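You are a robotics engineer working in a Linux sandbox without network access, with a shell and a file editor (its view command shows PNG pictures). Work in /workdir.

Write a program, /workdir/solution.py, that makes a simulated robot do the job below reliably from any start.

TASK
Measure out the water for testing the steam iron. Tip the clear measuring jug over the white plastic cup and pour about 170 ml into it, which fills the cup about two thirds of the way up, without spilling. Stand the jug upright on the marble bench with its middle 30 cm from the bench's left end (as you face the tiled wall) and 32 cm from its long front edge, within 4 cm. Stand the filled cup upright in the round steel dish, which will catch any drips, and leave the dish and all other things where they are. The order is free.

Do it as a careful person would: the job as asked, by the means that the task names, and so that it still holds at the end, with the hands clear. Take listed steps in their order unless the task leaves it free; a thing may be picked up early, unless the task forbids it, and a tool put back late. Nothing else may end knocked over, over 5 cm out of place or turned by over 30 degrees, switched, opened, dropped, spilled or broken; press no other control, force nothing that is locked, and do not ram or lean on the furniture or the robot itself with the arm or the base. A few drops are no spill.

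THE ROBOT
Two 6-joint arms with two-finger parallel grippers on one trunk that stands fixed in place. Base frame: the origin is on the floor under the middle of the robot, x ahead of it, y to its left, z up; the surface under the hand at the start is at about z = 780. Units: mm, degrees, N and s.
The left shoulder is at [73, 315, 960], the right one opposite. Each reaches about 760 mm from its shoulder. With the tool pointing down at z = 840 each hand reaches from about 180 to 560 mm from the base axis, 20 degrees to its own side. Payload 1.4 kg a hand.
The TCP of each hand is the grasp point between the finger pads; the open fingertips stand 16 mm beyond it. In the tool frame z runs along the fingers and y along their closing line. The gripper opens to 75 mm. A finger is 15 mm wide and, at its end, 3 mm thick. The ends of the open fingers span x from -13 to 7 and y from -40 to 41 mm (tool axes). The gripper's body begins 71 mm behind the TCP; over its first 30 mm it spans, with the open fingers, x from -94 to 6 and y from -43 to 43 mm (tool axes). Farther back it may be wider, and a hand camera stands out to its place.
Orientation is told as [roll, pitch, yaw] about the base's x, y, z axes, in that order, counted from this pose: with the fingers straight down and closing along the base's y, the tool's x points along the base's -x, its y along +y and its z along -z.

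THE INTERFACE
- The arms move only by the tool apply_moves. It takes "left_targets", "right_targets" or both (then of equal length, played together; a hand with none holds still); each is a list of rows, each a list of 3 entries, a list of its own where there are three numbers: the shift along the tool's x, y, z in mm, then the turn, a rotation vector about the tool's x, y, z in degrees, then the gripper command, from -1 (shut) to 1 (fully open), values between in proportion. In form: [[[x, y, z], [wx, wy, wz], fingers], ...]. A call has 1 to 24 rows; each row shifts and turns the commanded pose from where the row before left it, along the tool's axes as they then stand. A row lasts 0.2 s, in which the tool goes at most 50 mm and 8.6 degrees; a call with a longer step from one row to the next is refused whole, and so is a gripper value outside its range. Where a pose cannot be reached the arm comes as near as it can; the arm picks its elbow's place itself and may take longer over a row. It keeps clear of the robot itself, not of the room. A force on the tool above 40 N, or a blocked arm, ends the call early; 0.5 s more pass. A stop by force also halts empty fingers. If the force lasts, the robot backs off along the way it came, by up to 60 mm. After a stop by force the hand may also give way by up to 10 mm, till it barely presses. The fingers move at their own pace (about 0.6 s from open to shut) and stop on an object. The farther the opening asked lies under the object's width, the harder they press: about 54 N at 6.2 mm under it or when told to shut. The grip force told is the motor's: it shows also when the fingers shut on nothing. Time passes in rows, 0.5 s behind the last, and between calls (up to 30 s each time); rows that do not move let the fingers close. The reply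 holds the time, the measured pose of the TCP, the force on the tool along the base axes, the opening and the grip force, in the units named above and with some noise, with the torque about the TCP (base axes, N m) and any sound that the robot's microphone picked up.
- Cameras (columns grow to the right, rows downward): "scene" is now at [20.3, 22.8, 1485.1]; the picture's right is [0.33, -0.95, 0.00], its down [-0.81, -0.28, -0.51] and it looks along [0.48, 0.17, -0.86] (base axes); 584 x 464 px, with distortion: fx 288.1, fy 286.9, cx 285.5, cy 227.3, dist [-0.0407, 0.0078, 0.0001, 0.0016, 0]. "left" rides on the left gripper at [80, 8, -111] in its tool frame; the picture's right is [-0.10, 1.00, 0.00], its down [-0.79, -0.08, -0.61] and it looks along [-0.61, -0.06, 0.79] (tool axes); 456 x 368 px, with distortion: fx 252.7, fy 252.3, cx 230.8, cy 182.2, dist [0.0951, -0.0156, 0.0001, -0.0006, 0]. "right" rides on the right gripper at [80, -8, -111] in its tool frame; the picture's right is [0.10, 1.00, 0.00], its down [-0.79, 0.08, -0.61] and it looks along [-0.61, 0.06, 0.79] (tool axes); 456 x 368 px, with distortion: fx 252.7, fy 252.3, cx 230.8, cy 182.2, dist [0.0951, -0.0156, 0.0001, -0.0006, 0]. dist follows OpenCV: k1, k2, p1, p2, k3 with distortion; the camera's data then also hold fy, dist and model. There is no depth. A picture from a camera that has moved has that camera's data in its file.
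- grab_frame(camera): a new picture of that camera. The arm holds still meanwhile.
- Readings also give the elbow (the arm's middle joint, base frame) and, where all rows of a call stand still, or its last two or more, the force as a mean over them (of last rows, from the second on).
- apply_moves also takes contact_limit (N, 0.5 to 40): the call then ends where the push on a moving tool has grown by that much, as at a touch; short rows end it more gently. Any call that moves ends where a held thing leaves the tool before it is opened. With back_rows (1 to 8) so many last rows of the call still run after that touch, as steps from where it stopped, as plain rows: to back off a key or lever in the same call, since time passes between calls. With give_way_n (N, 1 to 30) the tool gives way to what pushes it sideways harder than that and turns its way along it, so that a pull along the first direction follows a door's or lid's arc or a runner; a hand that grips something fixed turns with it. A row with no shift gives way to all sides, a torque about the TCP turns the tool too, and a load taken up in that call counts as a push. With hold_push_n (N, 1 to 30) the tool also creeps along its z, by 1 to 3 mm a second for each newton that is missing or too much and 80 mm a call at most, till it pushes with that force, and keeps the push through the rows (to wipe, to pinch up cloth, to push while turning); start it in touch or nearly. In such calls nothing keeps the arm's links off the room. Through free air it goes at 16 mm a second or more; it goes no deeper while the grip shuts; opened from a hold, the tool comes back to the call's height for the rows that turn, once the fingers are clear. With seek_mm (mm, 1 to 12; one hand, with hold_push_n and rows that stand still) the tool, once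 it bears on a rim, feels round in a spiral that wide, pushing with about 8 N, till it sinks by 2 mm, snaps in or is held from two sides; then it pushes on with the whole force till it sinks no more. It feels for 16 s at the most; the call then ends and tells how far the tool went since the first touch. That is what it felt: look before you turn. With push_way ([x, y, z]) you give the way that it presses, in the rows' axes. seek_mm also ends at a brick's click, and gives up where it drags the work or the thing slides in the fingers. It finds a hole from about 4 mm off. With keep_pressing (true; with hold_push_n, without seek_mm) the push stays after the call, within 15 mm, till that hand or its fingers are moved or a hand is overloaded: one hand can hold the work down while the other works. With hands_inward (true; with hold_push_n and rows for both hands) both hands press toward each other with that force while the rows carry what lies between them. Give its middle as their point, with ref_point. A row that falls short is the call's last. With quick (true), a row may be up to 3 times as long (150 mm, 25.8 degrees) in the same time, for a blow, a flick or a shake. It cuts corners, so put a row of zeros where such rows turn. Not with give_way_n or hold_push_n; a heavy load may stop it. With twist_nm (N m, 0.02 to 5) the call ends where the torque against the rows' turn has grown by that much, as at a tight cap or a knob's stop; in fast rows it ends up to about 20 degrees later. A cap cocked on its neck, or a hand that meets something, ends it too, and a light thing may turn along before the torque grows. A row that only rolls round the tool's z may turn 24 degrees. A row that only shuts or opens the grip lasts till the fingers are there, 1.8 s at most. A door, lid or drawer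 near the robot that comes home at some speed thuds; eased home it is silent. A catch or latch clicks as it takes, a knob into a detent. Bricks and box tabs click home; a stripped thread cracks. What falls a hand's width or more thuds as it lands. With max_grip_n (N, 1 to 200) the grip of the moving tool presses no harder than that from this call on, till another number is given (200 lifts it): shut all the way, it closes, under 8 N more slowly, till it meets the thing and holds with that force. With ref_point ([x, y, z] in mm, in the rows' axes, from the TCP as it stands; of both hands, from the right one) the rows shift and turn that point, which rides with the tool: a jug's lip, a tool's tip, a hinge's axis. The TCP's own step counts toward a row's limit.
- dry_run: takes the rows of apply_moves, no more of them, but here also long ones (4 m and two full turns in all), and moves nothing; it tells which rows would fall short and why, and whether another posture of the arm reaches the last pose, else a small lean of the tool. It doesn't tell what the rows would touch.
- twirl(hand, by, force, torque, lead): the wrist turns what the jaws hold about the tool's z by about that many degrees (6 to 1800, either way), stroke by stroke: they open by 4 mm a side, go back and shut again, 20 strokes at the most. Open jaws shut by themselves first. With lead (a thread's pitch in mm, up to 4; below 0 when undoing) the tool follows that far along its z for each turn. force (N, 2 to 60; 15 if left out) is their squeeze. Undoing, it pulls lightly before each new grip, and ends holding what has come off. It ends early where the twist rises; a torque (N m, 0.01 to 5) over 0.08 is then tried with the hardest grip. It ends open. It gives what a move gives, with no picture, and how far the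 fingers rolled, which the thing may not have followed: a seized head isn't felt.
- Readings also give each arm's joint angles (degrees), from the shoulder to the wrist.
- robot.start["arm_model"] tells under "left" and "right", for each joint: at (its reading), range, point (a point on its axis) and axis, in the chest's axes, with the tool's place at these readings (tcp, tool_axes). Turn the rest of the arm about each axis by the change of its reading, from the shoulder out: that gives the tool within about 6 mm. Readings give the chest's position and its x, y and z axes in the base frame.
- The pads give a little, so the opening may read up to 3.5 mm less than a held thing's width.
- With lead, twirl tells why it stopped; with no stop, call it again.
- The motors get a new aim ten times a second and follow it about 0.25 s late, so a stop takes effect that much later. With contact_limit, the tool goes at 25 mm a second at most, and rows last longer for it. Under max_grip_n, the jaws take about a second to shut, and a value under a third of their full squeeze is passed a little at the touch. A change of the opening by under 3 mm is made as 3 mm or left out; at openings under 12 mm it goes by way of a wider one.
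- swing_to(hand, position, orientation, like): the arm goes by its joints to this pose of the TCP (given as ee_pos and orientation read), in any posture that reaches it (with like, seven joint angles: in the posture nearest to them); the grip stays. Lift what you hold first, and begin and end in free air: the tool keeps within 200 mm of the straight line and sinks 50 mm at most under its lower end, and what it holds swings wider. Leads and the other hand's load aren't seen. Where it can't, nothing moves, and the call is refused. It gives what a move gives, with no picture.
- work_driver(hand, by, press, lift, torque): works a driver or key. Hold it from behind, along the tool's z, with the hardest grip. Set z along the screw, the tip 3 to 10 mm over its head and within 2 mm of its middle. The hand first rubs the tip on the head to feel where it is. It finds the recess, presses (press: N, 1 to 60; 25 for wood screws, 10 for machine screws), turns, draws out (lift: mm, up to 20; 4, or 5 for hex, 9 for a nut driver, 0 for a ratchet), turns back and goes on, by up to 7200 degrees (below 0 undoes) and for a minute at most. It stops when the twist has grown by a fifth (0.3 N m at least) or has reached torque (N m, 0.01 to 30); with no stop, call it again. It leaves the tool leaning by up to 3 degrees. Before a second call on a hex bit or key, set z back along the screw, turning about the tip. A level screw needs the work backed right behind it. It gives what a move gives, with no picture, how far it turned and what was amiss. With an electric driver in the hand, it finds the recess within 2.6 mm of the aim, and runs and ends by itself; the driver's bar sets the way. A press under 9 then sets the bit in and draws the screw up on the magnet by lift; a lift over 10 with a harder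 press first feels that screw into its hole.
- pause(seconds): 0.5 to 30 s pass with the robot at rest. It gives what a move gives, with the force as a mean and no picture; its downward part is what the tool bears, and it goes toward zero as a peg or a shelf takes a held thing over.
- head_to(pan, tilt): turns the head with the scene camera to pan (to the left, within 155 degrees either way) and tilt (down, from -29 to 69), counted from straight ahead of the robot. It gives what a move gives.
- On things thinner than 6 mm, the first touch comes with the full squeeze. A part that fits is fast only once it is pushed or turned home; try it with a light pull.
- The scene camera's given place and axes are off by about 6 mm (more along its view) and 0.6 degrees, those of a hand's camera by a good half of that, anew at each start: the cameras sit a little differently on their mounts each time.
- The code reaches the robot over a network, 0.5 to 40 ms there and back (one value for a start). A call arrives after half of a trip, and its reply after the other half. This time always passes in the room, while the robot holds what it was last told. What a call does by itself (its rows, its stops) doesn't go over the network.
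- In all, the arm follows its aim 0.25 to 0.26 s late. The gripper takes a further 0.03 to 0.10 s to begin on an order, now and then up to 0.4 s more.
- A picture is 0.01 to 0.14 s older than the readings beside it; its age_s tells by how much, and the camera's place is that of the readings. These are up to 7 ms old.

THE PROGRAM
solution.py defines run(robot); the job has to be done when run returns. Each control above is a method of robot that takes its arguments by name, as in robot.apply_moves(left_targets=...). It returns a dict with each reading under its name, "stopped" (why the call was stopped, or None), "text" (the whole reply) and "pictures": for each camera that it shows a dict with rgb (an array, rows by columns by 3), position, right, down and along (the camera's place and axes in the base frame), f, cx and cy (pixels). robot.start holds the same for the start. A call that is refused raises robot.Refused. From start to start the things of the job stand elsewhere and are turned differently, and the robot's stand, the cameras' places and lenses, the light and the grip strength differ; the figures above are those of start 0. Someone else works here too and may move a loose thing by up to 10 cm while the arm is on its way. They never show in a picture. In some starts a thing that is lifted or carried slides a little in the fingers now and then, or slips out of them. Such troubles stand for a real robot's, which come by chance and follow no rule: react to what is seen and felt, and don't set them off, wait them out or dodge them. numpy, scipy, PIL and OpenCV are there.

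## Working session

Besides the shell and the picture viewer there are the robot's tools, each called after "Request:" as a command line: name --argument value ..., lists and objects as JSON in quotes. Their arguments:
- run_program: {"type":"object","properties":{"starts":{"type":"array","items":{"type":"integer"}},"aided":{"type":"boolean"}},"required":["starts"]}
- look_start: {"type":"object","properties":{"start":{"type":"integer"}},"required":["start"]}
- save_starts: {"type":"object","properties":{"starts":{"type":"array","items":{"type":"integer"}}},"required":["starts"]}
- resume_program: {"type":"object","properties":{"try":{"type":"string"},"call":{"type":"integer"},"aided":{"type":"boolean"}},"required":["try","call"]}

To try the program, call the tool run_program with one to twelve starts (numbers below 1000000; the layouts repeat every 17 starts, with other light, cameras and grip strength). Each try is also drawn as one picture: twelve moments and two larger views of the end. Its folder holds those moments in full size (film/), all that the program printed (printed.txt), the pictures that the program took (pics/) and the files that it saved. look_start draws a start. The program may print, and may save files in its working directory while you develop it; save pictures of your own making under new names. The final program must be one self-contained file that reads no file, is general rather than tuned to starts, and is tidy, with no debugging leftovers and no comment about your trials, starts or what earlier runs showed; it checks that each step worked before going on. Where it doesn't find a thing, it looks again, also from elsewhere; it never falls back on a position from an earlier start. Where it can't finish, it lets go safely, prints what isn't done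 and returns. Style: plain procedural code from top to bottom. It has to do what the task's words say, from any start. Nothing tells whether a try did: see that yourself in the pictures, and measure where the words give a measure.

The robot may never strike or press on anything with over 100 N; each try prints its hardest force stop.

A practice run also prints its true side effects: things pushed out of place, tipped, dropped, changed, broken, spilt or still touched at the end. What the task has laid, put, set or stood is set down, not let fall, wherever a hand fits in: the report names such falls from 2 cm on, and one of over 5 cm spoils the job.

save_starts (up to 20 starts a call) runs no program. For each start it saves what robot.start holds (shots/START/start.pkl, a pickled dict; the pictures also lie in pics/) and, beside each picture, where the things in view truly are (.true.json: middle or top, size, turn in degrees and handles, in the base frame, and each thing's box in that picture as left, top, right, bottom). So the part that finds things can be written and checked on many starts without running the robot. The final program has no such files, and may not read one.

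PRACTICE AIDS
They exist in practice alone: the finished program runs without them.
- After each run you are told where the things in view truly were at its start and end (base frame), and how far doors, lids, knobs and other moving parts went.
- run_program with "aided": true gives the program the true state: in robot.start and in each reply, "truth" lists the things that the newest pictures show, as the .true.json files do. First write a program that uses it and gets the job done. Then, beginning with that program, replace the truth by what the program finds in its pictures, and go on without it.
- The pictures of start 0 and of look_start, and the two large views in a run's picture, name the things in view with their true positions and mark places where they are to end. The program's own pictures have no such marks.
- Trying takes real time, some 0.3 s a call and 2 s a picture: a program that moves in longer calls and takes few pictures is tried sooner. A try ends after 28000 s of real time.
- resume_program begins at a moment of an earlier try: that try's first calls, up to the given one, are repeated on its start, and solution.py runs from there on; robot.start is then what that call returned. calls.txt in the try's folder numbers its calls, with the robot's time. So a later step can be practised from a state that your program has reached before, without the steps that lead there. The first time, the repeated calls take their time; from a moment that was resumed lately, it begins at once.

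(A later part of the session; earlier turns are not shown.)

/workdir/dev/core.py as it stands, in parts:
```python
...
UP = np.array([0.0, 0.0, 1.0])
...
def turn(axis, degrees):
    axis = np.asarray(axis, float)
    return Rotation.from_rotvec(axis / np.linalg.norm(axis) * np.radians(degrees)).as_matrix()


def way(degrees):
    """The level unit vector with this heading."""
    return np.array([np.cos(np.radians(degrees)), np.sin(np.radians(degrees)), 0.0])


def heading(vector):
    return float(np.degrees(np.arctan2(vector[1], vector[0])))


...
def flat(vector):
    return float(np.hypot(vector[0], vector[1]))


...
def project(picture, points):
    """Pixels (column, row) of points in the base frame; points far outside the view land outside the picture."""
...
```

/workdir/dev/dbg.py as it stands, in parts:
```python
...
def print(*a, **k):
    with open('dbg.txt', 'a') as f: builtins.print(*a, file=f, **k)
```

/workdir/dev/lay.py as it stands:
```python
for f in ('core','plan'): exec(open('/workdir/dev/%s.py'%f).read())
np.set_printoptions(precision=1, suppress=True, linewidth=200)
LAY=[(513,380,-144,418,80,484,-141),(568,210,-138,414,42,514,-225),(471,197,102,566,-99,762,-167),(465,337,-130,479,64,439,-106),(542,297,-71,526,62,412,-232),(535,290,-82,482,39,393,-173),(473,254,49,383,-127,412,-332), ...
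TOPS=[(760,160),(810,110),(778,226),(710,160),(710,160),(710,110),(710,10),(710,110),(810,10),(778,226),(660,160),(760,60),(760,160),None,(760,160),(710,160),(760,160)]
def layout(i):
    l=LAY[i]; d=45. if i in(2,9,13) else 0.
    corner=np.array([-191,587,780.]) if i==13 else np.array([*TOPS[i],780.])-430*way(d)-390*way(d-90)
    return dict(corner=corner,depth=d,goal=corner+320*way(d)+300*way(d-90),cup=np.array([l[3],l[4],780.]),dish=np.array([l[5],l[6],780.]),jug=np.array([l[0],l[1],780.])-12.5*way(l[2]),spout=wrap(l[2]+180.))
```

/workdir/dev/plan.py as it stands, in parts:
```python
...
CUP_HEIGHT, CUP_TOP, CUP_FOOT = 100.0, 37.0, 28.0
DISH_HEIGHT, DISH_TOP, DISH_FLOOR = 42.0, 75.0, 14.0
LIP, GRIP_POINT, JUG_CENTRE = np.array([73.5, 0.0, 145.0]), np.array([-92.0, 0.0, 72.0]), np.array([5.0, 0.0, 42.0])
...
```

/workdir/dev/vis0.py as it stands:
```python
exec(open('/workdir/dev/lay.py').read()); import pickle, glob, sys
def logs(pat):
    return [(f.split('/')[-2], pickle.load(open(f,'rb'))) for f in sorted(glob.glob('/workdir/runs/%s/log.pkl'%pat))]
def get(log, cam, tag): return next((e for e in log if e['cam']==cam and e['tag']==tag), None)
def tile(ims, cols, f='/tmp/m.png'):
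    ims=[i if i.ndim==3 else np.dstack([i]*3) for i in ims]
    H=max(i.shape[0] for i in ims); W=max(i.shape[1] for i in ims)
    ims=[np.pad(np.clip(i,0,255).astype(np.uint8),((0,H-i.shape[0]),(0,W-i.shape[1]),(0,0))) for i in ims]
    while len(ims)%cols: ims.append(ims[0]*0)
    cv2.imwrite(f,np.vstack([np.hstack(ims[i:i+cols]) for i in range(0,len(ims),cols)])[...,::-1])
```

View /tmp/m.png

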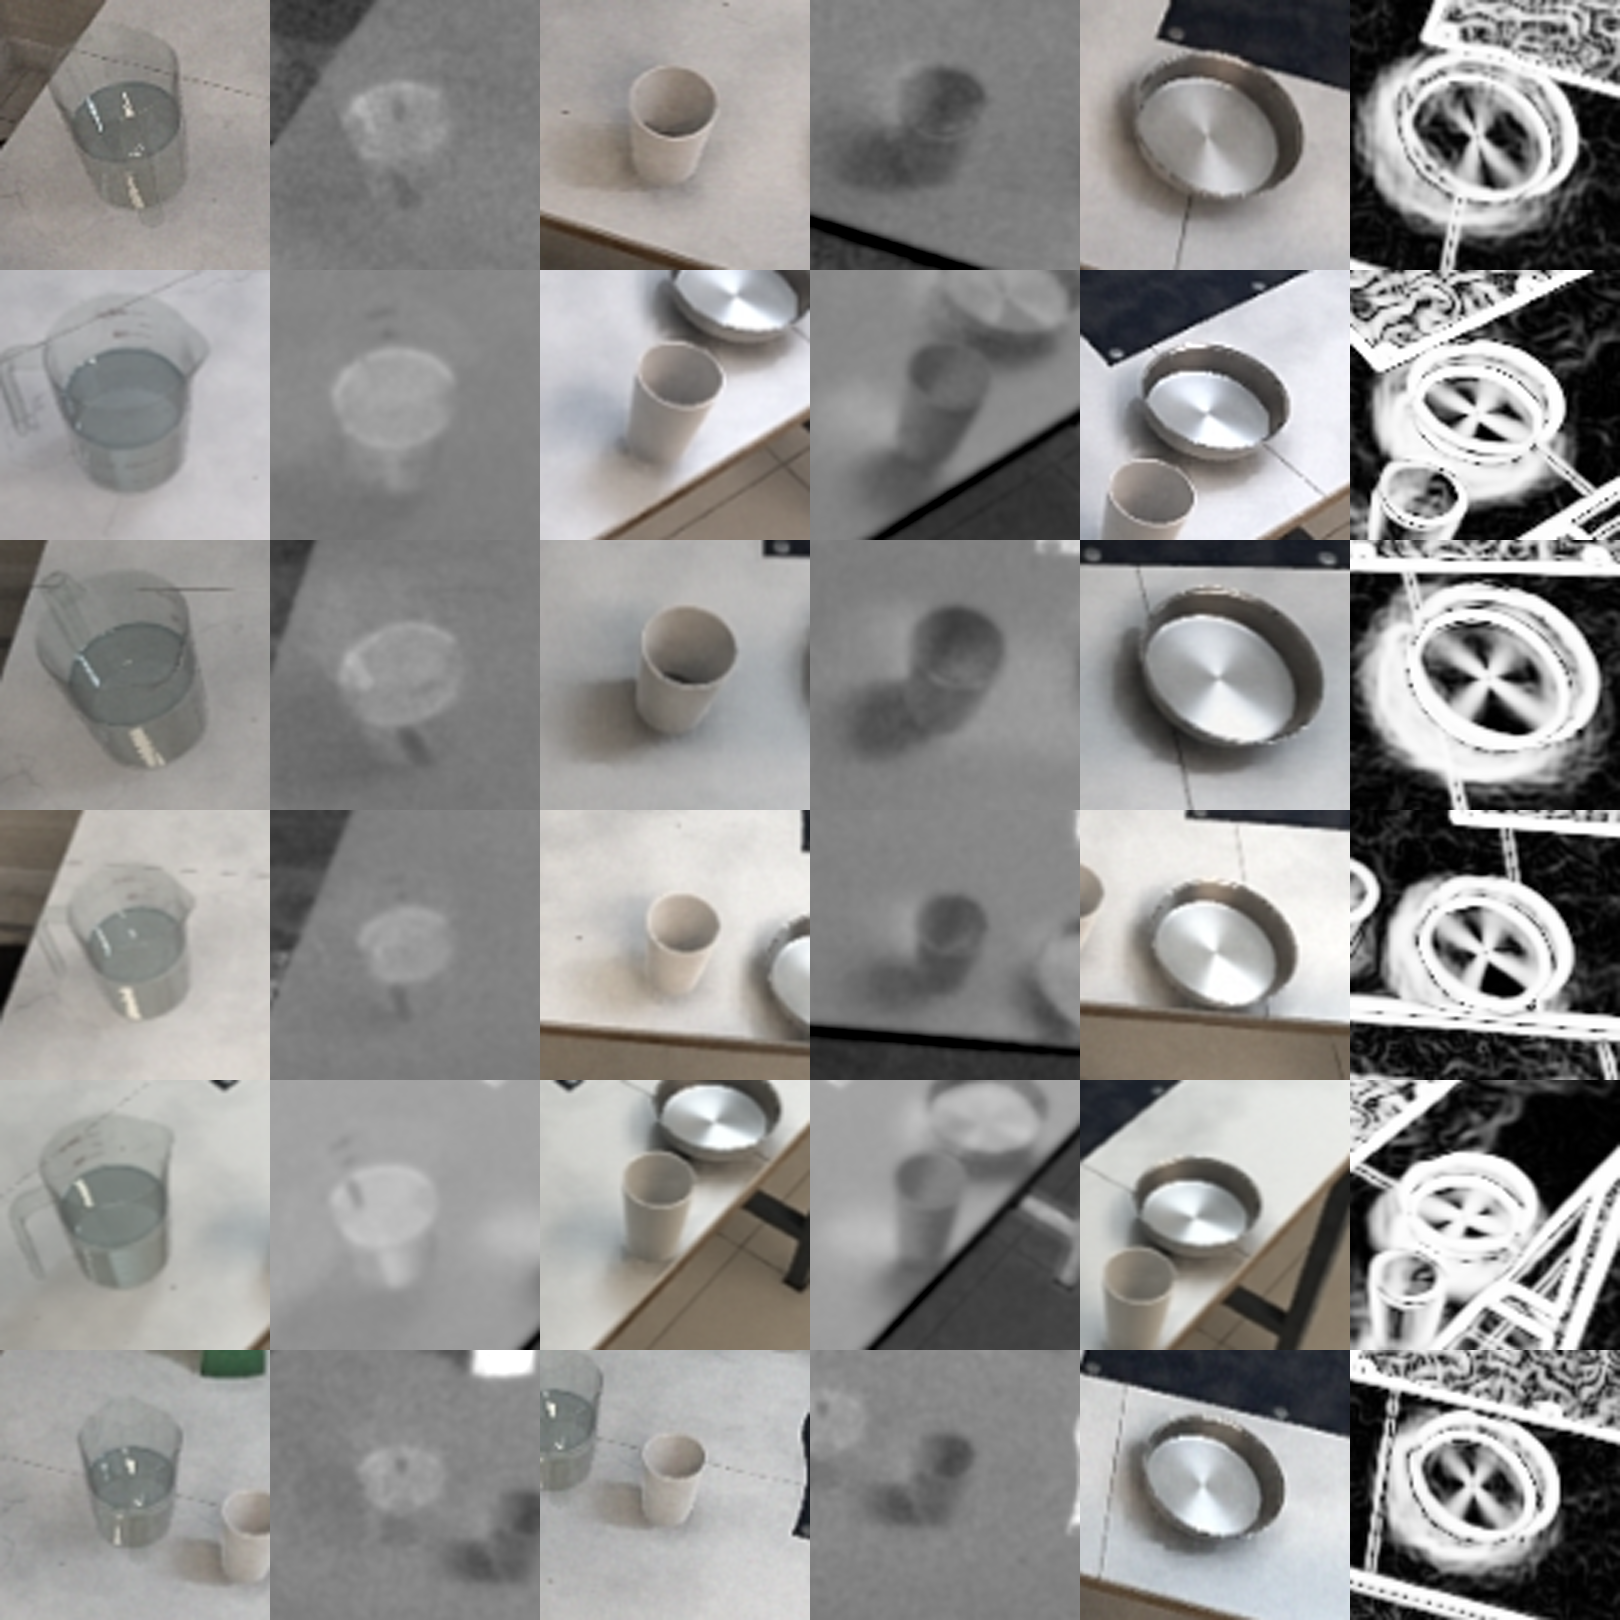

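```bash
cd /workdir; cat > dev/see.py <<'EOF'


# ---------------------------------------------------------------- seeing

JUG_FOOT, JUG_TOP, JUG_WALL = 47.4, 59.0, 1.1
SPOUT_REACH, SPOUT_WIDTH = 13.0, 16.5
HANDLE_LINE = np.array([[-60, 125], [-68, 125], [-76.4, 125], [-83, 123.7], [-88.4, 120], [-92.1, 114.5]]
                       + [[-93.4 + 0.2 * k, 108 - 9.2 * k] for k in range(10)])
HANDLE_THICK, HANDLE_WIDE, HANDLE_ROUND = 4.6, 10.0, 3.0


def study(picture):
    """Adds maps to a picture: its lightness, its tint toward teal, and the direction of its edges, sharp and blurred."""
    logs = np.log(cv2.GaussianBlur(picture['rgb'].astype(np.float32), (0, 0), 0.7) + 12.0)
    gx, gy = cv2.Sobel(logs, -1, 1, 0) / 8.0, cv2.Sobel(logs, -1, 0, 1) / 8.0
    xx, xy, yy = (gx * gx).mean(axis=2), (gx * gy).mean(axis=2), (gy * gy).mean(axis=2)
    usual = xx + yy + cv2.GaussianBlur(xx + yy, (0, 0), 2.0) + 15.0 * np.percentile(xx + yy, 25) + 0.004 ** 2
    edges = 1.5 * np.dstack([yy - xx, -2.0 * xy]) / usual[..., None]
    picture['edges'] = [cv2.GaussianBlur(edges, (0, 0), blur) for blur in (3.0, 1.6, 0.6)]
    picture['light'], picture['teal'] = logs.mean(axis=2), logs[..., 1:].mean(axis=2) - logs[..., 0]
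    return picture


def sample(image, pixels, outside=0.0):
    pixels = pixels.astype(np.float32)
    return cv2.remap(image, pixels[..., 0], pixels[..., 1], cv2.INTER_LINEAR, borderValue=(outside,) * 4)


def circle(radius, height, first=0.0, last=360.0, count=36):
    angles = np.radians(np.linspace(first, last, count + 1))
    return np.column_stack([radius * np.cos(angles), radius * np.sin(angles), height + 0.0 * angles])


def flanks(foot, top, height, eye, count):
    """The two sides of a tapered vessel as the eye sees them, and the near arc of its foot."""
    spread = np.degrees(np.arccos(np.clip((foot + (top - foot) * eye[2] / height) / flat(eye), -1.0, 1.0)))
    first, last = heading(eye) - spread, heading(eye) + spread
    sides = [np.linspace(foot * way(angle), top * way(angle) + height * UP, count + 1) for angle in (first, last)]
    return sides + [circle(foot, 0.5, first, last, count)]


def handle_sides(eye):
    centre = np.insert(HANDLE_LINE, 1, 0.0, axis=1)
    along = np.gradient(centre, axis=0)
    outward, normal = np.cross(along, [0.0, 1.0, 0.0]), np.cross(along, eye - centre)
    outward, normal = [v / np.linalg.norm(v, axis=1, keepdims=True) for v in (outward, normal)]
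    offset = (HANDLE_ROUND * normal + (HANDLE_THICK - HANDLE_ROUND) * np.sign(np.sum(normal * outward, axis=1, keepdims=True)) * outward
              + (HANDLE_WIDE - HANDLE_ROUND) * np.sign(normal * [0.0, 1.0, 0.0]))
    return [centre + offset, centre - offset]


def jug_radius(height):
    return JUG_FOOT + (JUG_TOP - JUG_FOOT) * height / LIP[2]


def outline(kind, eye, level=None):
    """The short straight pieces of a thing's outline in its own axes; those of the water's edge come last."""
    if kind == 'cup':
        curves = [circle(CUP_TOP - 0.8, CUP_HEIGHT)] + flanks(CUP_FOOT, CUP_TOP, CUP_HEIGHT - 3.0, eye, 10)
    elif kind == 'dish':
        curves = [circle(DISH_TOP - 1.0, DISH_HEIGHT), circle(62.0, DISH_FLOOR)]
    else:
        angles = np.linspace(-180.0, 180.0, 61)
        spout = SPOUT_REACH * np.exp(-(angles / SPOUT_WIDTH) ** 2) * (kind == 'jug')
        curves = [circle(JUG_TOP + spout, LIP[2], -180.0, 180.0, 60)] + flanks(JUG_FOOT, JUG_TOP, LIP[2], eye, 16)
        curves += handle_sides(eye) if kind == 'jug' else []
    curves += [circle(jug_radius(level) - JUG_WALL, level)] if level else []
    return np.concatenate([np.stack([curve[:-1], curve[1:]], axis=1) for curve in curves])


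def agreement(picture, pieces, sharpness):
    """How well each placed piece of outline lies along an edge of the picture, from -1 to 1."""
    ends = project(picture, pieces)
    dx, dy = np.moveaxis(ends[..., 1, :] - ends[..., 0, :], -1, 0)
    edges = sample(picture['edges'][sharpness], ends.mean(axis=-2))
    return (edges[..., 0] * (dx * dx - dy * dy) + edges[..., 1] * 2.0 * dx * dy) / (dx * dx + dy * dy + 1e-9)


def fit(picture, kind, foot, axes, spread, level=None, rounds=18, count=240):
    """The pose near the given one at which a thing's outline lies best on the picture's edges.

    spread holds what may be expected of the shifts (mm) and turns (degrees) in the base frame, and of the water's level.
    """
    random, spread = np.random.default_rng(0), np.asarray(spread, float) + 1e-6
    middle = np.array([0.0, 0.0, 60.0])
    mean, scatter = np.zeros(7), np.eye(7)
    for step in range(rounds + 1):
        tries = np.vstack([mean, random.multivariate_normal(mean, scatter, count * (step < rounds))])
        changes = tries * spread
        turned = Rotation.from_rotvec(changes[:, 3:6], degrees=True).as_matrix() @ axes
        feet = foot + axes @ middle + changes[:, :3] - turned @ middle
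        pieces = outline(kind, (picture['position'] - feet[0]) @ turned[0], level and level + changes[0, 6])
        pieces = np.einsum('kij,nej->knei', turned, pieces) + feet[:, None, None]
        if level:
            pieces[:, -36:] += (turned[:, :, 2] * (changes[:, 6:] - changes[0, 6]))[:, None, None]
        scores = agreement(picture, pieces, min(3 * step // rounds, 2)).mean(axis=1)
        best = tries[np.argsort(0.002 * np.sum(tries ** 2, axis=1) - scores)[:count // 8]]
        mean, scatter = best.mean(axis=0), 0.3 * scatter + 0.7 * (best - mean).T @ (best - mean) / len(best)
    return {'foot': feet[0], 'axes': turned[0], 'level': level and level + changes[0, 6], 'score': scores[0]}


def scan(picture, kind, places, level=None):
    """The best fits of a round thing that stands at one of these places, the best first."""
    eyes = picture['position'] - places
    turned = Rotation.from_euler('z', np.arctan2(eyes[:, 1], eyes[:, 0])[:, None]).as_matrix()
    pieces = outline(kind, np.array([np.median(np.hypot(eyes[:, 0], eyes[:, 1])), 0.0, eyes[0, 2]]), level)[::2]
    scores = agreement(picture, np.einsum('kij,nej->knei', turned, pieces) + places[:, None, None], 1).mean(axis=1)
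    fits = []
    for _ in range(4):
        place = places[np.argmax(scores)]
        fits.append(fit(picture, kind, place, np.eye(3), [5, 5, 3, 0, 0, 0, 10], level, 9, 120))
        scores[np.linalg.norm(places - place, axis=1) < 25.0] = -1.0
    return sorted(fits, key=lambda found: -found['score'])
EOF
cat > dev/vis.py <<'EOF'
exec(open('/workdir/dev/vis0.py').read()); exec(open('/workdir/dev/see.py').read()); import time
def draw(pic, kind, f, sc=2, col=(255, 0, 0), im=None):
    if im is None: im = cv2.resize(pic['rgb'], None, fx=sc, fy=sc, interpolation=cv2.INTER_CUBIC)
    P = outline(kind, (pic['position'] - f['foot']) @ f['axes'], f.get('level')).mean(1) @ f['axes'].T + f['foot']
    for u in project(pic, P): cv2.circle(im, (int(round(u[0] * sc + sc / 2 - .5)), int(round(u[1] * sc + sc / 2 - .5))), 1, col, -1)
    return im
def crop(im, pic, P, half, sc=2):
    u = project(pic, P) * sc; return cv2.getRectSubPix(im, (2 * half, 2 * half), (float(int(u[0])) + .5, float(int(u[1])) + .5))
def bystart(pat): return sorted(logs(pat), key=lambda k: int(k[0].split('start')[1]))
EOF
cat > /tmp/b.py <<'EOF'
exec(open('/workdir/dev/vis.py').read())
for i,(k,log) in enumerate(bystart('04[01]*')):
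    S=layout(i); out=[]; p=study(log[0]['pic']); t=time.time()
    a,b=np.meshgrid(np.arange(20,520,7.),np.arange(20,1100,7.)); pl=S['corner']+a.reshape(-1,1)*way(S['depth'])+b.reshape(-1,1)*way(S['depth']-90)
    for n,kind,lev in (('jug','round jug',80.),('cup','cup',None),('dish','dish',None)):
        fs=scan(p,kind,pl,lev); f=fs[0]
        other=max([g['score'] for g in fs if flat(g['foot']-S[n])>45]+[0])
        out.append('%.2f %.2f %4.0f %4.0f %3.0f %s'%(f['score'],other,*(f['foot']-S[n]),'%.0f'%f['level'] if lev else ''))
    print(i,' | '.join(out),'%.1f'%(time.time()-t),flush=True)
EOF
python3 /tmp/b.py
```

```text
0 0.51 0.41    2    7   0 85 | 0.59 0.39    2    7  -1  | 0.72 0.00   -3    6   7  2.6
1 0.54 0.44  -17   -1   3 82 | 0.49 0.43  -14    1  -2  | 0.74 0.46  -15   -1  -1  1.8
2 0.57 0.49   -5    6   5 82 | 0.54 0.30   -3    6  -1  | 0.73 0.48   -8    6   0  2.1
3 0.53 0.43   -6   -3   2 82 | 0.54 0.41   -3   -0  -1  | 0.72 0.32   -4    0   1  2.1
4 0.55 0.47    6  -10   5 82 | 0.58 0.41    9  -11  -0  | 0.79 0.39    2  -13   2  2.3
5 0.55 0.44   -0   -8   0 83 | 0.58 0.41    1   -6  -1  | 0.75 0.36   -2   -5   0  2.4
6 0.59 0.39  -11   -4   6 84 | 0.56 0.39    2   -3  -3  | 0.78 0.39   -2   -3   7  4.2
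7 0.56 0.47    3   -3   2 83 | 0.57 0.47    8   -2  -2  | 0.77 0.00    3   -2   7  5.3
8 0.54 0.48  -10   -6   3 83 | 0.44 0.40   -3   -1  -3  | 0.80 0.41   -5   -1   1  3.7
9 0.58 0.45    2   19   5 81 | 0.52 0.35   10   19  -2  | 0.71 0.35    7   23  -0  2.1
10 0.56 0.56 -138 -453   0 118 | 0.62 0.47    3    9   0  | 0.78 0.41    0    9   3  2.3
11 0.56 0.44   -5    5   3 82 | 0.48 0.42   -1    7  -3  | 0.75 0.48   -6   10   7  2.8
12 0.56 0.51    2  -17   0 83 | 0.52 0.43    7   -8  -2  | 0.79 0.39    8   -9   2  2.2
13 0.48 0.48  243 -446   2 120 | 0.50 0.43   -6    3  -2  | 0.75 0.00  -10   -0   5  2.7
14 0.48 0.46    5   -2   7 81 | 0.62 0.43    9   -1   2  | 0.76 0.40    3   -5   8  1.9
15 0.46 0.46  -49 -442  -3 111 | 0.44 0.37   10    4  -2  | 0.77 0.00    4    2   6  2.2
16 0.52 0.50   -0    4   1 82 | 0.51 0.41    1    6  -1  | 0.77 0.00    3    9  -3  2.4
```

```bash
cd /workdir; cat > /tmp/b.py <<'EOF'
exec(open('/workdir/dev/vis.py').read())
ims=[]
for i,(k,log) in enumerate(bystart('04[01]*')):
    if i not in (0,2,6,8,10,15): continue
    S=layout(i); p=study(log[0]['pic'])
    for n,kind,lev,h in (('jug','round jug',80.,70),('cup','cup',None,50),('dish','dish',None,20)):
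        f=fit(p,kind,S[n],np.eye(3),[8,8,3,0,0,0,5],lev)
        ims.append(crop(draw(p,kind,f,5),p,f['foot']+h*UP,200,5))
tile(ims[:12],4)
EOF
python3 /tmp/b.py
```

```text
(no output)
```

View /tmp/m.png

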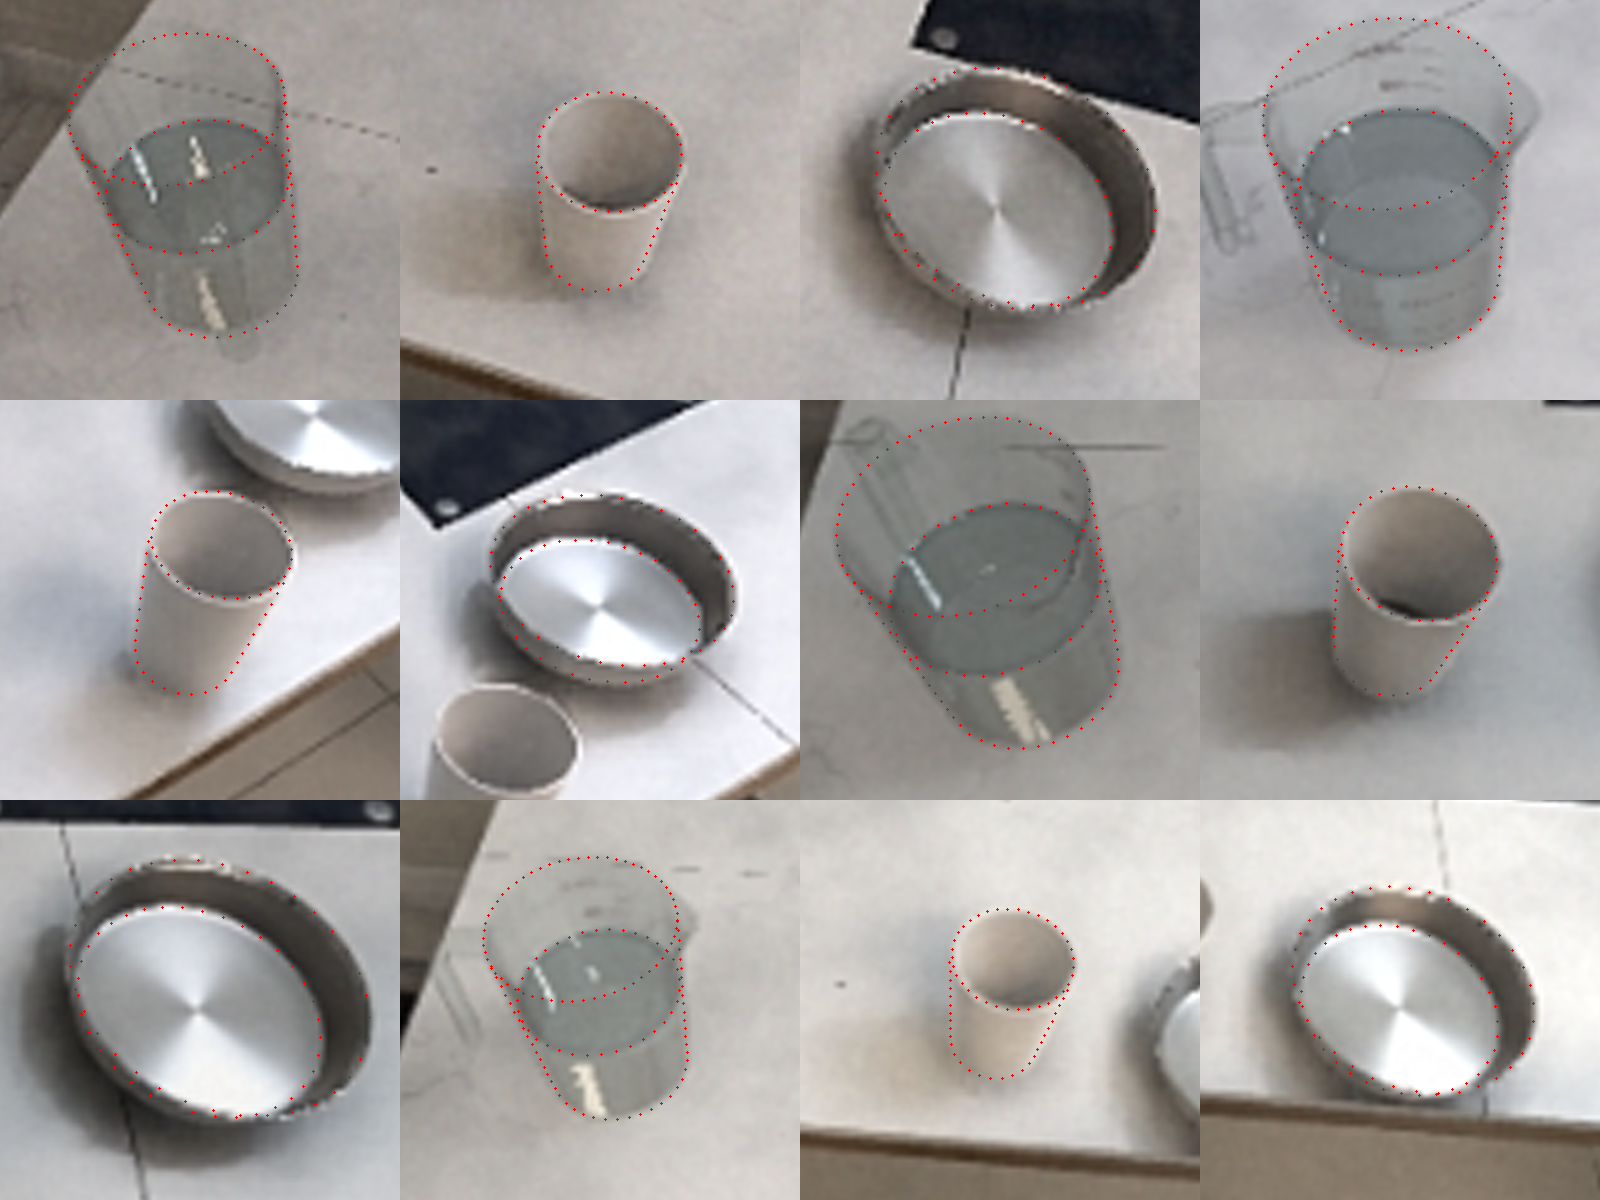

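```bash
cd /workdir; grep -h -E "down|let go|cup in dish|over dish" runs/03[349]*/dbg.txt | head -30; python3 - <<'EOF'
exec(open('/workdir/dev/vis.py').read())
for k,log in logs('039*'):
    for t in log[-1]['truth']:
        if 'dish' in t['name'] or 'cup' in t['name']: print(t)
EOF
```

```text
     over dish cup-tcp [ 4.   1.  -0.8] tilt 1 w 68.0 11.3 None
     down cup-tcp [ 4.3  0.9 -0.9] tilt 0 w 68.0 11.4 None
     let go cup-tcp [ 4.6 -0.2 -2.6] tilt 0 w 75.0 0.1 None
cup in dish [2. 0. 0.] [794.0, 894.0] 0
     over dish cup-tcp [ 4.2 -0.2 -6.9] tilt 0 w 68.7 12.2 None
     down cup-tcp [ 3.8 -0.  -6.7] tilt 0 w 68.7 11.9 None
     let go cup-tcp [ 4.4  0.3 -6.9] tilt 0 w 74.6 0.1 None
cup in dish [2. 0. 0.] [794.0, 894.0] 0
     over dish cup-tcp [ 8.8  3.1 -2.2] tilt 1 w 67.5 7.8 None
     down cup-tcp [ 8.7  2.5 -1.5] tilt 1 w 67.5 8.7 None
     let go cup-tcp [ 9.4  1.7 -2.5] tilt 0 w 74.5 0.0 None
cup in dish [2. 5. 0.] [794.0, 894.0] 0
     over dish cup-tcp [ 4.   1.1 -6.5] tilt 0 w 68.8 10.4 None
     down cup-tcp [ 5.1  1.5 -5.5] tilt 0 w 68.8 10.7 None
     let go cup-tcp [ 4.3  0.9 -5.6] tilt 0 w 75.0 0.0 None
cup in dish [2. 1. 0.] [794.0, 894.0] 0
     over dish cup-tcp [10.   0.8 -5.5] tilt 1 w 67.9 11.7 None
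     down cup-tcp [ 9.9  0.8 -6.1] tilt 1 w 67.9 11.3 None
     let go cup-tcp [10.5 -1.  -5.3] tilt 0 w 74.9 0.2 None
cup in dish [7. 4. 0.] [794.0, 894.0] 0
     over dish cup-tcp [-1.3  0.9 -6.9] tilt 6 w 68.0 12.0 None
     down cup-tcp [-0.5  0.2 -6.6] tilt 5 w 68.0 11.9 None
     let go cup-tcp [-4.  -0.9 -8.7] tilt 0 w 74.9 0.0 None
cup in dish [-2. -6.  0.] [794.0, 894.0] 0
     over dish cup-tcp [ 3.1  2.3 -3. ] tilt 0 w 69.0 14.0 None
     down cup-tcp [ 4.1  1.2 -4.2] tilt 1 w 69.0 14.1 None
     let go cup-tcp [ 2.7  1.5 -6. ] tilt 0 w 75.0 0.0 None
cup in dish [1. 3. 0.] [794.0, 894.0] 0
     over dish cup-tcp [ 2.9  0.2 -7.9] tilt 1 w 68.5 12.3 None
     down cup-tcp [ 3.4  0.1 -8.1] tilt 1 w 68.5 12.7 None
{'name': 'plastic cup', 'centre': [485.0, -138.0, 844.0], 'size': [74.0, 72.0, 100.0], 'yaw': -42.0, 'tilt': 0, 'foot_top_z': [794.0, 894.0]}
{'name': 'plastic cup', 'centre': [760.0, -166.0, 844.0], 'size': [74.0, 72.0, 100.0], 'yaw': 85.0, 'tilt': 0, 'foot_top_z': [794.0, 894.0]}
{'name': 'screw dish', 'top': [762.0, -167.0, 794.0], 'size': [94.0, 94.0], 'yaw': -18.0}
```

```bash
cd /workdir; cat > /tmp/b.py <<'EOF'
exec(open('/workdir/dev/vis.py').read())
items=[(layout(i),study(log[j]['pic'])) for i,(k,log) in enumerate(bystart('04[01]*')) for j in (0,2)]
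SH=dict(rt=74.,zt=42.,rf=64.,zf=8.)
def outline(kind,eye,level=None):
    h=heading(eye)+180
    curves=[circle(SH['rt'],SH['zt']),circle(SH['rf'],SH['zf'],h-100,h+100,20)]
    return np.concatenate([np.stack([curve[:-1], curve[1:]], axis=1) for curve in curves])
for rnd in range(5):
    F=[fit(p,'dish',S['dish'],np.eye(3),[8,8,0,0,0,0,0],None,9,100) for S,p in items]
    print(SH,np.mean([f['score'] for f in F]),np.mean([f['foot']-S['dish'] for f,(S,p) in zip(F,items)],0))
    for k in SH:
        vals=SH[k]+np.linspace(-3,3,13); sc=[]
        for v in vals:
            SH[k]=v; sc.append(sum(agreement(p,(outline('dish',p['position']-f['foot'])+f['foot'])[None],2).mean() for f,(S,p) in zip(F,items)))
        SH[k]=float(vals[np.argmax(sc)])
EOF
python3 /tmp/b.py
```

```text
{'rt': 74.0, 'zt': 42.0, 'rf': 64.0, 'zf': 8.0} 0.7161176745151303 [ 1.9  0.5 -0. ]
{'rt': 74.0, 'zt': 39.0, 'rf': 65.5, 'zf': 10.0} 0.7727128118726048 [ 1.7  0.6 -0. ]
{'rt': 74.0, 'zt': 38.5, 'rf': 65.0, 'zf': 11.0} 0.777756625919582 [1.8 0.5 0. ]
{'rt': 74.0, 'zt': 38.5, 'rf': 64.5, 'zf': 12.0} 0.7808460391083781 [1.7 0.6 0. ]
{'rt': 74.0, 'zt': 38.5, 'rf': 64.0, 'zf': 12.5} 0.7826193748519952 [1.8 0.5 0. ]
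```

```bash
cd /workdir; python3 - <<'EOF'
s=open('dev/see.py').read()
s=s.replace("curves = [circle(DISH_TOP - 1.0, DISH_HEIGHT), circle(62.0, DISH_FLOOR)]","curves = [circle(DISH_TOP - 1.0, DISH_HEIGHT - 3.5), circle(63.5, DISH_FLOOR, heading(eye) + 80.0, heading(eye) + 280.0, 20)]")
open('dev/see.py','w').write(s)
EOF
cat > /tmp/b.py <<'EOF'
exec(open('/workdir/dev/vis.py').read())
np.set_printoptions(precision=2)
FACE={'jug':(circle(40,82,count=16),circle(72,82,count=16)),'cup':(circle(22,100,count=16),circle(50,100,count=16)),'dish':(circle(50,14,90,270,16),circle(69,26,90,270,16))}
def look(p,n,foot):
    R=turn(UP,heading(p['position']-foot)); a,b=[project(p,(c@R.T+foot)[None]) for c in FACE[n]]
    w=np.percentile(p['light'],90)
    return np.array([np.median(sample(p[k],a)-sample(p[k],b)) for k in ('light','teal')]+[np.median(sample(p['light'],a))-w])
for i,(k,log) in enumerate(bystart('04[01]*')):
    S=layout(i); out=[]; p=study(log[0]['pic']); t=time.time()
    a,b=np.meshgrid(np.arange(20,520,7.),np.arange(20,1100,7.)); pl=S['corner']+a.reshape(-1,1)*way(S['depth'])+b.reshape(-1,1)*way(S['depth']-90)
    for n,kind,lev in (('jug','round jug',80.),('cup','cup',None),('dish','dish',None)):
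        fs=scan(p,kind,pl,lev); f=fit(p,kind,S[n],np.eye(3),[8,8,3,0,0,0,5],lev,12,100)
        o=[g for g in fs if flat(g['foot']-S[n])>45][:1]
        out.append('%.2f %s'%(f['score'],look(p,n,f['foot']))+''.join(' x %.2f %s'%(g['score'],look(p,n,g['foot'])) for g in o))
    print(i,' | '.join(out),flush=True)
EOF
python3 /tmp/b.py
```

```text
0 0.51 [-0.21  0.04 -0.44] x 0.41 [-0.09 -0.01 -0.21] | 0.59 [-0.32 -0.06 -0.34] x 0.39 [-0.29 -0.03 -0.24] | 0.72 [ 0.62  0.08 -0.21]
1 0.54 [-0.23  0.04 -0.38] x 0.44 [-0.08 -0.02 -0.17] | 0.49 [-0.2  -0.06 -0.28] x 0.43 [-0.33 -0.02 -0.19] | 0.80 [ 0.65  0.08 -0.12] x 0.43 [ 0.13  0.   -0.07]
2 0.57 [-0.27  0.04 -0.44] x 0.49 [-0.06 -0.02 -0.35] | 0.54 [-0.3  -0.04 -0.48] x 0.30 [-0.24  0.   -0.39] | 0.82 [ 0.77  0.1  -0.07] x 0.39 [-0.   -0.02 -0.1 ]
3 0.53 [-0.23  0.04 -0.48] x 0.43 [-0.06  0.   -0.26] | 0.54 [-0.31 -0.06 -0.4 ] x 0.41 [-0.32 -0.03 -0.31] | 0.71 [ 0.57  0.07 -0.27]
4 0.56 [-0.22  0.03 -0.47] x 0.47 [ 0.14 -0.   -0.14] | 0.58 [-0.33 -0.06 -0.35] x 0.41 [-0.36 -0.02 -0.16] | 0.84 [ 0.83  0.09 -0.06]
5 0.55 [-0.25  0.03 -0.43] x 0.44 [ 0.   -0.   -0.23] | 0.58 [-0.27 -0.06 -0.34] x 0.41 [-0.4  -0.02 -0.31] | 0.77 [ 0.66  0.08 -0.18] x 0.28 [-0.01  0.01 -1.39]
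6 0.59 [-0.21  0.04 -0.41] x 0.39 [-0.13 -0.02 -0.13] | 0.56 [-0.35 -0.09 -0.43] x 0.39 [-0.41 -0.02 -0.17] | 0.82 [0.85 0.09 0.02] x 0.31 [-0.1   0.02 -2.33]
7 0.56 [-0.26  0.03 -0.48] x 0.47 [ 0.23  0.01 -0.15] | 0.57 [-0.36 -0.07 -0.37] x 0.47 [-0.38 -0.02 -0.21] | 0.76 [ 0.76  0.09 -0.13]
8 0.54 [-0.2   0.04 -0.41] x 0.48 [ 0.13  0.03 -0.17] | 0.44 [-0.29 -0.08 -0.33] x 0.40 [-0.31 -0.01 -0.24] | 0.82 [ 0.69  0.09 -0.08] x 0.35 [-0.19  0.05 -0.43]
9 0.58 [-0.27  0.04 -0.34] x 0.45 [-0.06 -0.01 -0.32] | 0.51 [-0.26 -0.04 -0.44] x 0.35 [-0.04  0.02 -0.34] | 0.83 [0.84 0.11 0.03] x 0.33 [-0.  -0.  -0.1]
10 0.53 [-0.23  0.04 -0.45] x 0.56 [ 0.14 -0.   -0.1 ] | 0.62 [-0.28 -0.06 -0.36] x 0.47 [0.34 0.02 0.12] | 0.82 [ 0.79  0.08 -0.04] x 0.34 [-0.23  0.04 -0.49]
11 0.56 [-0.18  0.04 -0.38] x 0.44 [-0.11 -0.02 -0.28] | 0.48 [-0.34 -0.08 -0.33] x 0.42 [-0.28 -0.02 -0.18] | 0.74 [ 0.73  0.1  -0.12] x 0.30 [-0.17  0.05 -0.4 ]
12 0.56 [-0.22  0.05 -0.47] x 0.51 [-0.14 -0.01 -0.2 ] | 0.51 [-0.36 -0.06 -0.37] x 0.43 [-0.37 -0.03 -0.16] | 0.84 [ 0.77  0.08 -0.12] x 0.36 [-0.22  0.04 -0.47]
13 0.23 [-0.11  0.03 -0.55] x 0.48 [-0.1  -0.01 -0.21] | 0.50 [-0.37 -0.07 -0.38] x 0.43 [-0.39 -0.03 -0.24] | 0.80 [ 0.76  0.1  -0.15]
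14 0.52 [-0.2   0.04 -0.44] x 0.46 [ 0.29  0.04 -0.2 ] | 0.62 [-0.35 -0.06 -0.39] x 0.43 [-0.37 -0.01 -0.32] | 0.80 [ 0.67  0.08 -0.16] x 0.30 [ 0.17 -0.   -1.32]
15 0.47 [-0.17  0.04 -0.4 ] x 0.46 [ 0.21 -0.   -0.16] | 0.44 [-0.2  -0.06 -0.34] x 0.37 [-0.29 -0.01 -0.24] | 0.81 [ 0.77  0.08 -0.14]
16 0.52 [-0.23  0.04 -0.41] x 0.50 [-0.03 -0.02 -0.16] | 0.51 [-0.22 -0.06 -0.27] x 0.41 [-0.34 -0.02 -0.18] | 0.81 [ 0.76  0.1  -0.1 ]
```

```bash
cd /workdir; python3 - <<'EOF'
s=open('dev/see.py').read()
i=s.index('def scan(')
s=s[:i]+'''def likeness(picture, kind, feet, turned):
    """From 0 to 1: the jug's water is darker and more teal than what surrounds it, the inside of the cup darker
    and warmer, the floor of the dish brighter than its wall."""
    inner, outer, light, teal = {
        'round jug': (circle(40.0, USUAL_LEVEL, count=16), circle(72.0, USUAL_LEVEL, count=16), -0.14, 0.025),
        'cup': (circle(34.0, 80.0, 130.0, 230.0, 16), circle(50.0, CUP_HEIGHT, 60.0, 300.0, 16), -0.12, -0.035),
        'dish': (circle(50.0, DISH_FLOOR, 90.0, 270.0, 16), circle(69.0, 26.0, 90.0, 270.0, 16), 0.45, 0.03)}[kind]
    inner, outer = [project(picture, np.einsum('kij,nj->kni', turned, ring) + feet[:, None]) for ring in (inner, outer)]
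    contrasts = [np.median(sample(picture[name], inner) - sample(picture[name], outer), axis=1) / usual
                 for name, usual in (('light', light), ('teal', teal))]
    return np.prod(np.clip(contrasts, 0.0, 1.0), axis=0)


def scan(picture, kind, places):
    """The best fit of a round thing that stands at one of these places."""
    eyes = picture['position'] - places
    turned = Rotation.from_euler('z', np.arctan2(eyes[:, 1], eyes[:, 0])[:, None]).as_matrix()
    level = USUAL_LEVEL if kind == 'round jug' else None
    alike = likeness(picture, kind, places, turned)
    kept = np.argsort(-alike)[:1500]
    places, turned = places[kept], turned[kept]
    pieces = outline(kind, np.array([np.median(np.hypot(eyes[:, 0], eyes[:, 1])), 0.0, eyes[0, 2]]), level)
    scores = alike[kept] * agreement(picture, np.einsum('kij,nej->knei', turned, pieces) + places[:, None, None], 1).mean(axis=1)
    fits = []
    for _ in range(3):
        best = np.argmax(scores)
        found = fit(picture, kind, places[best], turned[best], [5, 5, 1.5, 0, 0, 0, 8], level, 9, 120)
        found['score'] *= likeness(picture, kind, found['foot'][None], turned[best][None])[0]
        fits.append(found)
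        scores[np.linalg.norm(places - places[best], axis=1) < 25.0] = -1.0
    return sorted(fits, key=lambda found: -found['score'])
'''
s=s.replace("SPOUT_REACH, SPOUT_WIDTH = 13.0, 16.5","SPOUT_REACH, SPOUT_WIDTH, USUAL_LEVEL = 13.0, 16.5, 80.0")
open('dev/see.py','w').write(s)
EOF
cat > /tmp/b.py <<'EOF'
exec(open('/workdir/dev/vis.py').read())
for i,(k,log) in enumerate(bystart('04[01]*')):
  for j in (0,1,2):
    S=layout(i); out=[]; p=study(log[j]['pic']); t=time.time()
    a,b=np.meshgrid(np.arange(20,520,7.),np.arange(20,1100,7.)); pl=S['corner']+a.reshape(-1,1)*way(S['depth'])+b.reshape(-1,1)*way(S['depth']-90)
    for n,kind in (('jug','round jug'),('cup','cup'),('dish','dish')):
        fs=scan(p,kind,pl); f=fs[0]
        other=max([g['score'] for g in fs if flat(g['foot']-S[n])>45]+[0])
        out.append('%.2f %.2f %4.0f %4.0f %s'%(f['score'],other,*(f['foot']-S[n])[:2],'%.0f'%f['level'] if f['level'] else ''))
    print(i,' | '.join(out),'%.1f'%(time.time()-t),flush=True)
EOF
python3 /tmp/b.py
```

```text
0 0.51 0.14   -0    5 86 | 0.59 0.39    2    7  | 0.73 0.03    2    4  1.2
0 0.52 0.15   -1    6 84 | 0.59 0.37   -2    5  | 0.71 0.01   -2    2  1.3
0 0.47 0.15    3    6 85 | 0.59 0.41    4    7  | 0.71 0.11    6    4  1.1
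1 0.55 0.09  -18   -1 83 | 0.49 0.36  -14    0  | 0.79 0.10  -15   -1  1.3
1 0.55 0.15  -17   -7 83 | 0.53 0.31  -13   -5  | 0.78 0.08  -14   -8  0.9
1 0.55 0.14  -15    5 82 | 0.55 0.44  -13    6  | 0.78 0.05  -14    6  0.9
2 0.55 0.14   -2    7 81 | 0.54 0.30   -3    6  | 0.82 0.00   -6    5  1.2
2 0.58 0.19  -10    2 82 | 0.58 0.13   -8    1  | 0.77 0.19  -13    1  1.3
2 0.54 0.14    5    9 83 | 0.54 0.14    5    8  | 0.82 0.04    5    7  1.2
3 0.53 0.00   -5   -2 83 | 0.55 0.38   -4    0  | 0.70 0.16   -3   -0  1.3
3 0.52 0.06   -6   -4 84 | 0.54 0.41   -5   -1  | 0.70 0.07   -3   -2  1.4
3 0.51 0.19   -6   -2 82 | 0.52 0.38   -4    1  | 0.67 0.02   -3    1  1.5
4 0.54 0.15    8   -9 82 | 0.58 0.40    8  -11  | 0.83 0.04    3  -13  1.2
4 0.54 0.15   12   -7 82 | 0.62 0.18   11  -10  | 0.81 0.18    4  -11  1.1
4 0.54 0.18    4   -9 83 | 0.60 0.43    5  -11  | 0.83 0.03    1  -14  1.2
5 0.54 0.14   -0   -8 83 | 0.58 0.41   -0   -6  | 0.77 0.00   -1   -5  1.1
5 0.58 0.06    1   -6 82 | 0.62 0.39    0   -5  | 0.75 0.01   -2   -3  1.0
5 0.55 0.16    1   -9 83 | 0.59 0.41    1   -6  | 0.77 0.00   -1   -4  1.0
6 0.57 0.18   -9   -3 84 | 0.55 0.15    1   -2  | 0.82 0.03    1   -6  1.1
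6 0.58 0.27   -5   -4 84 | 0.57 0.19    5   -5  | 0.79 0.00    4   -9  1.2
6 0.57 0.20  -11   -0 84 | 0.56 0.28   -1    1  | 0.84 0.01   -1   -2  1.1
7 0.56 0.13    3   -2 83 | 0.56 0.34    7   -2  | 0.76 0.09    7   -4  1.2
7 0.55 0.11    5    1 83 | 0.57 0.31    9    1  | 0.77 0.11    9   -2  1.2
7 0.55 0.18   -1   -5 83 | 0.57 0.35    4   -3  | 0.78 0.00    6   -6  1.4
8 0.54 0.18   -8   -5 84 | 0.44 0.40   -4   -1  | 0.82 0.03   -4   -2  1.4
8 0.53 0.20   -6   -6 82 | 0.47 0.38   -1   -2  | 0.83 0.15   -2   -4  1.1
8 0.54 0.05  -10   -4 84 | 0.48 0.39   -5    2  | 0.79 0.07   -5    1  1.0
9 0.57 0.14    4   20 82 | 0.51 0.00    8   19  | 0.83 0.07    8   22  0.9
9 0.58 0.22   -5   18 83 | 0.55 0.00   -1   19  | 0.82 0.06   -4   22  0.9
9 0.56 0.09   13   20 82 | 0.50 0.00   18   18  | 0.82 0.00   19   21  0.9
10 0.53 0.00   -2    9 86 | 0.56 0.47    3    9  | 0.82 0.11    3    7  0.9
10 0.59 0.14   -6    9 86 | 0.63 0.43   -1    9  | 0.81 0.20   -1    7  0.9
10 0.52 0.19    4   11 83 | 0.46 0.46  -77 -320  | 0.82 0.05    6    6  0.9
11 0.55 0.11   -4    5 82 | 0.48 0.30   -2    7  | 0.74 0.00   -1    7  0.9
11 0.59 0.02   -6    3 82 | 0.46 0.24   -3    5  | 0.75 0.09   -1    5  0.9
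11 0.58 0.13   -2    7 82 | 0.58 0.35   -1    8  | 0.72 0.06   -0    9  1.0
12 0.57 0.10    2  -17 83 | 0.51 0.36    6   -8  | 0.83 0.02   10  -10  1.6
12 0.53 0.17   11   -9 84 | 0.55 0.35   13   -5  | 0.82 0.09   15   -7  1.7
12 0.53 0.17   -3  -25 85 | 0.48 0.41    2  -13  | 0.79 0.04    5  -13  1.7
13 0.21 0.14   -5   -0 82 | 0.50 0.32   -7    2  | 0.80 0.20   -7   -0  1.3
13 0.13 0.13  326 -301 89 | 0.51 0.32   -5   -2  | 0.76 0.15   -5   -5  1.1
13 0.31 0.16   -6    3 83 | 0.51 0.42   -7    7  | 0.80 0.22   -5    4  1.0
14 0.46 0.15    8   -1 82 | 0.62 0.43   10   -1  | 0.79 0.03    7   -6  1.6
14 0.46 0.15    7   -3 83 | 0.62 0.39    9   -2  | 0.75 0.18    6   -8  1.6
14 0.45 0.17    6    1 84 | 0.66 0.44    7    1  | 0.76 0.05    6   -4  1.7
15 0.46 0.17    4   -0 87 | 0.43 0.24    9    4  | 0.81 0.02    8   -0  1.6
15 0.46 0.13    4    2 85 | 0.43 0.06    9    5  | 0.81 0.22    9    0  2.2
15 0.45 0.18    4   -1 85 | 0.46 0.31    9    1  | 0.78 0.08    8   -1  2.7
16 0.52 0.16   -2    3 84 | 0.51 0.23    1    7  | 0.78 0.01    2   10  1.5
16 0.55 0.15   -4    8 83 | 0.52 0.27   -3   10  | 0.76 0.07   -2   13  1.6
16 0.50 0.19    4    0 83 | 0.49 0.28    6    2  | 0.78 0.03    6    5  1.7
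```

```bash
cd /workdir; cat > /tmp/b.py <<'EOF'
exec(open('/workdir/dev/vis.py').read())
np.set_printoptions(precision=2)
def look(p,foot):
    R=turn(UP,heading(p['position']-foot)); a,w,b=[project(p,(c@R.T+foot)[None]) for c in (circle(34,82,110,250,16),circle(33,50,-60,60,16),circle(50,0,-110,110,16))]
    m=lambda k,u,q=50: np.percentile(sample(p[k],u),q)
    return np.array([m('light',a)-m('light',b),m('light',a,15)-m('light',b),m('teal',a)-m('teal',b),m('light',w)-m('light',b),m('teal',w)-m('teal',b)])
for i,(k,log) in enumerate(bystart('04[01]*')):
    S=layout(i); out=[]; p=study(log[2]['pic']); t=time.time()
    a,b=np.meshgrid(np.arange(20,520,7.),np.arange(20,1100,7.)); pl=S['corner']+a.reshape(-1,1)*way(S['depth'])+b.reshape(-1,1)*way(S['depth']-90)
    for g in scan(p,'cup',pl)[:2]: out.append('%s %.2f %s'%('T' if flat(g['foot']-S['cup'])<40 else 'x',g['score'],look(p,g['foot'])))
    print(i,' | '.join(out),flush=True)
EOF
python3 /tmp/b.py
```

```text
0 T 0.59 [-0.16 -0.36 -0.04 -0.08 -0.05] | x 0.41 [-0.72 -0.95 -0.06  0.02  0.01]
1 T 0.55 [ 0.1  -0.06  0.02  0.04 -0.01] | x 0.44 [-0.82 -1.02 -0.04  0.01  0.  ]
2 T 0.54 [-0.26 -0.39 -0.05 -0.18 -0.06] | x 0.14 [0.17 0.01 0.08 0.31 0.06]
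3 T 0.52 [-0.09 -0.28 -0.05 -0.04 -0.06] | x 0.38 [-0.51 -0.78 -0.05  0.15  0.02]
4 T 0.60 [-0.15 -0.34 -0.05 -0.06 -0.04] | x 0.43 [-0.19 -0.34  0.01  0.2   0.03]
5 T 0.59 [-0.13 -0.27 -0.05 -0.04 -0.05] | x 0.41 [-0.7  -0.73 -0.06  0.44  0.02]
6 T 0.56 [-0.16 -0.35 -0.09 -0.19 -0.06] | x 0.28 [-0.66 -0.94 -0.03  0.35  0.  ]
7 T 0.57 [-0.11 -0.29 -0.07 -0.03 -0.06] | x 0.35 [-0.75 -0.89 -0.07  0.25 -0.  ]
8 T 0.48 [-0.13 -0.38 -0.06 -0.15 -0.06] | x 0.39 [-0.35 -0.44  0.05  0.68  0.13]
9 T 0.50 [-0.12 -0.24  0.02 -0.07  0.02] | T 0.50 [-0.12 -0.25  0.02 -0.07  0.02]
10 x 0.46 [-0.75 -0.82 -0.06  0.49 -0.01] | x 0.44 [-0.1  -0.36  0.01  0.13  0.03]
11 T 0.58 [-0.11 -0.29 -0.07 -0.09 -0.06] | x 0.35 [-0.67 -0.93 -0.04 -0.1  -0.02]
12 T 0.48 [-0.23 -0.37 -0.05 -0.11 -0.06] | x 0.41 [-0.63 -0.8  -0.06  0.33  0.02]
13 T 0.51 [-0.09 -0.33 -0.06 -0.15 -0.07] | x 0.42 [-0.76 -0.91 -0.05  0.4   0.04]
14 T 0.66 [-0.18 -0.33 -0.05 -0.1  -0.06] | x 0.44 [-0.67 -0.7  -0.06  0.46 -0.  ]
15 T 0.46 [-0.26 -0.33 -0.06 -0.1  -0.05] | x 0.31 [-0.68 -0.85 -0.05  0.26 -0.03]
16 T 0.49 [-0.1  -0.31 -0.06 -0.08 -0.04] | x 0.28 [-0.67 -0.87 -0.07  0.22 -0.  ]
```

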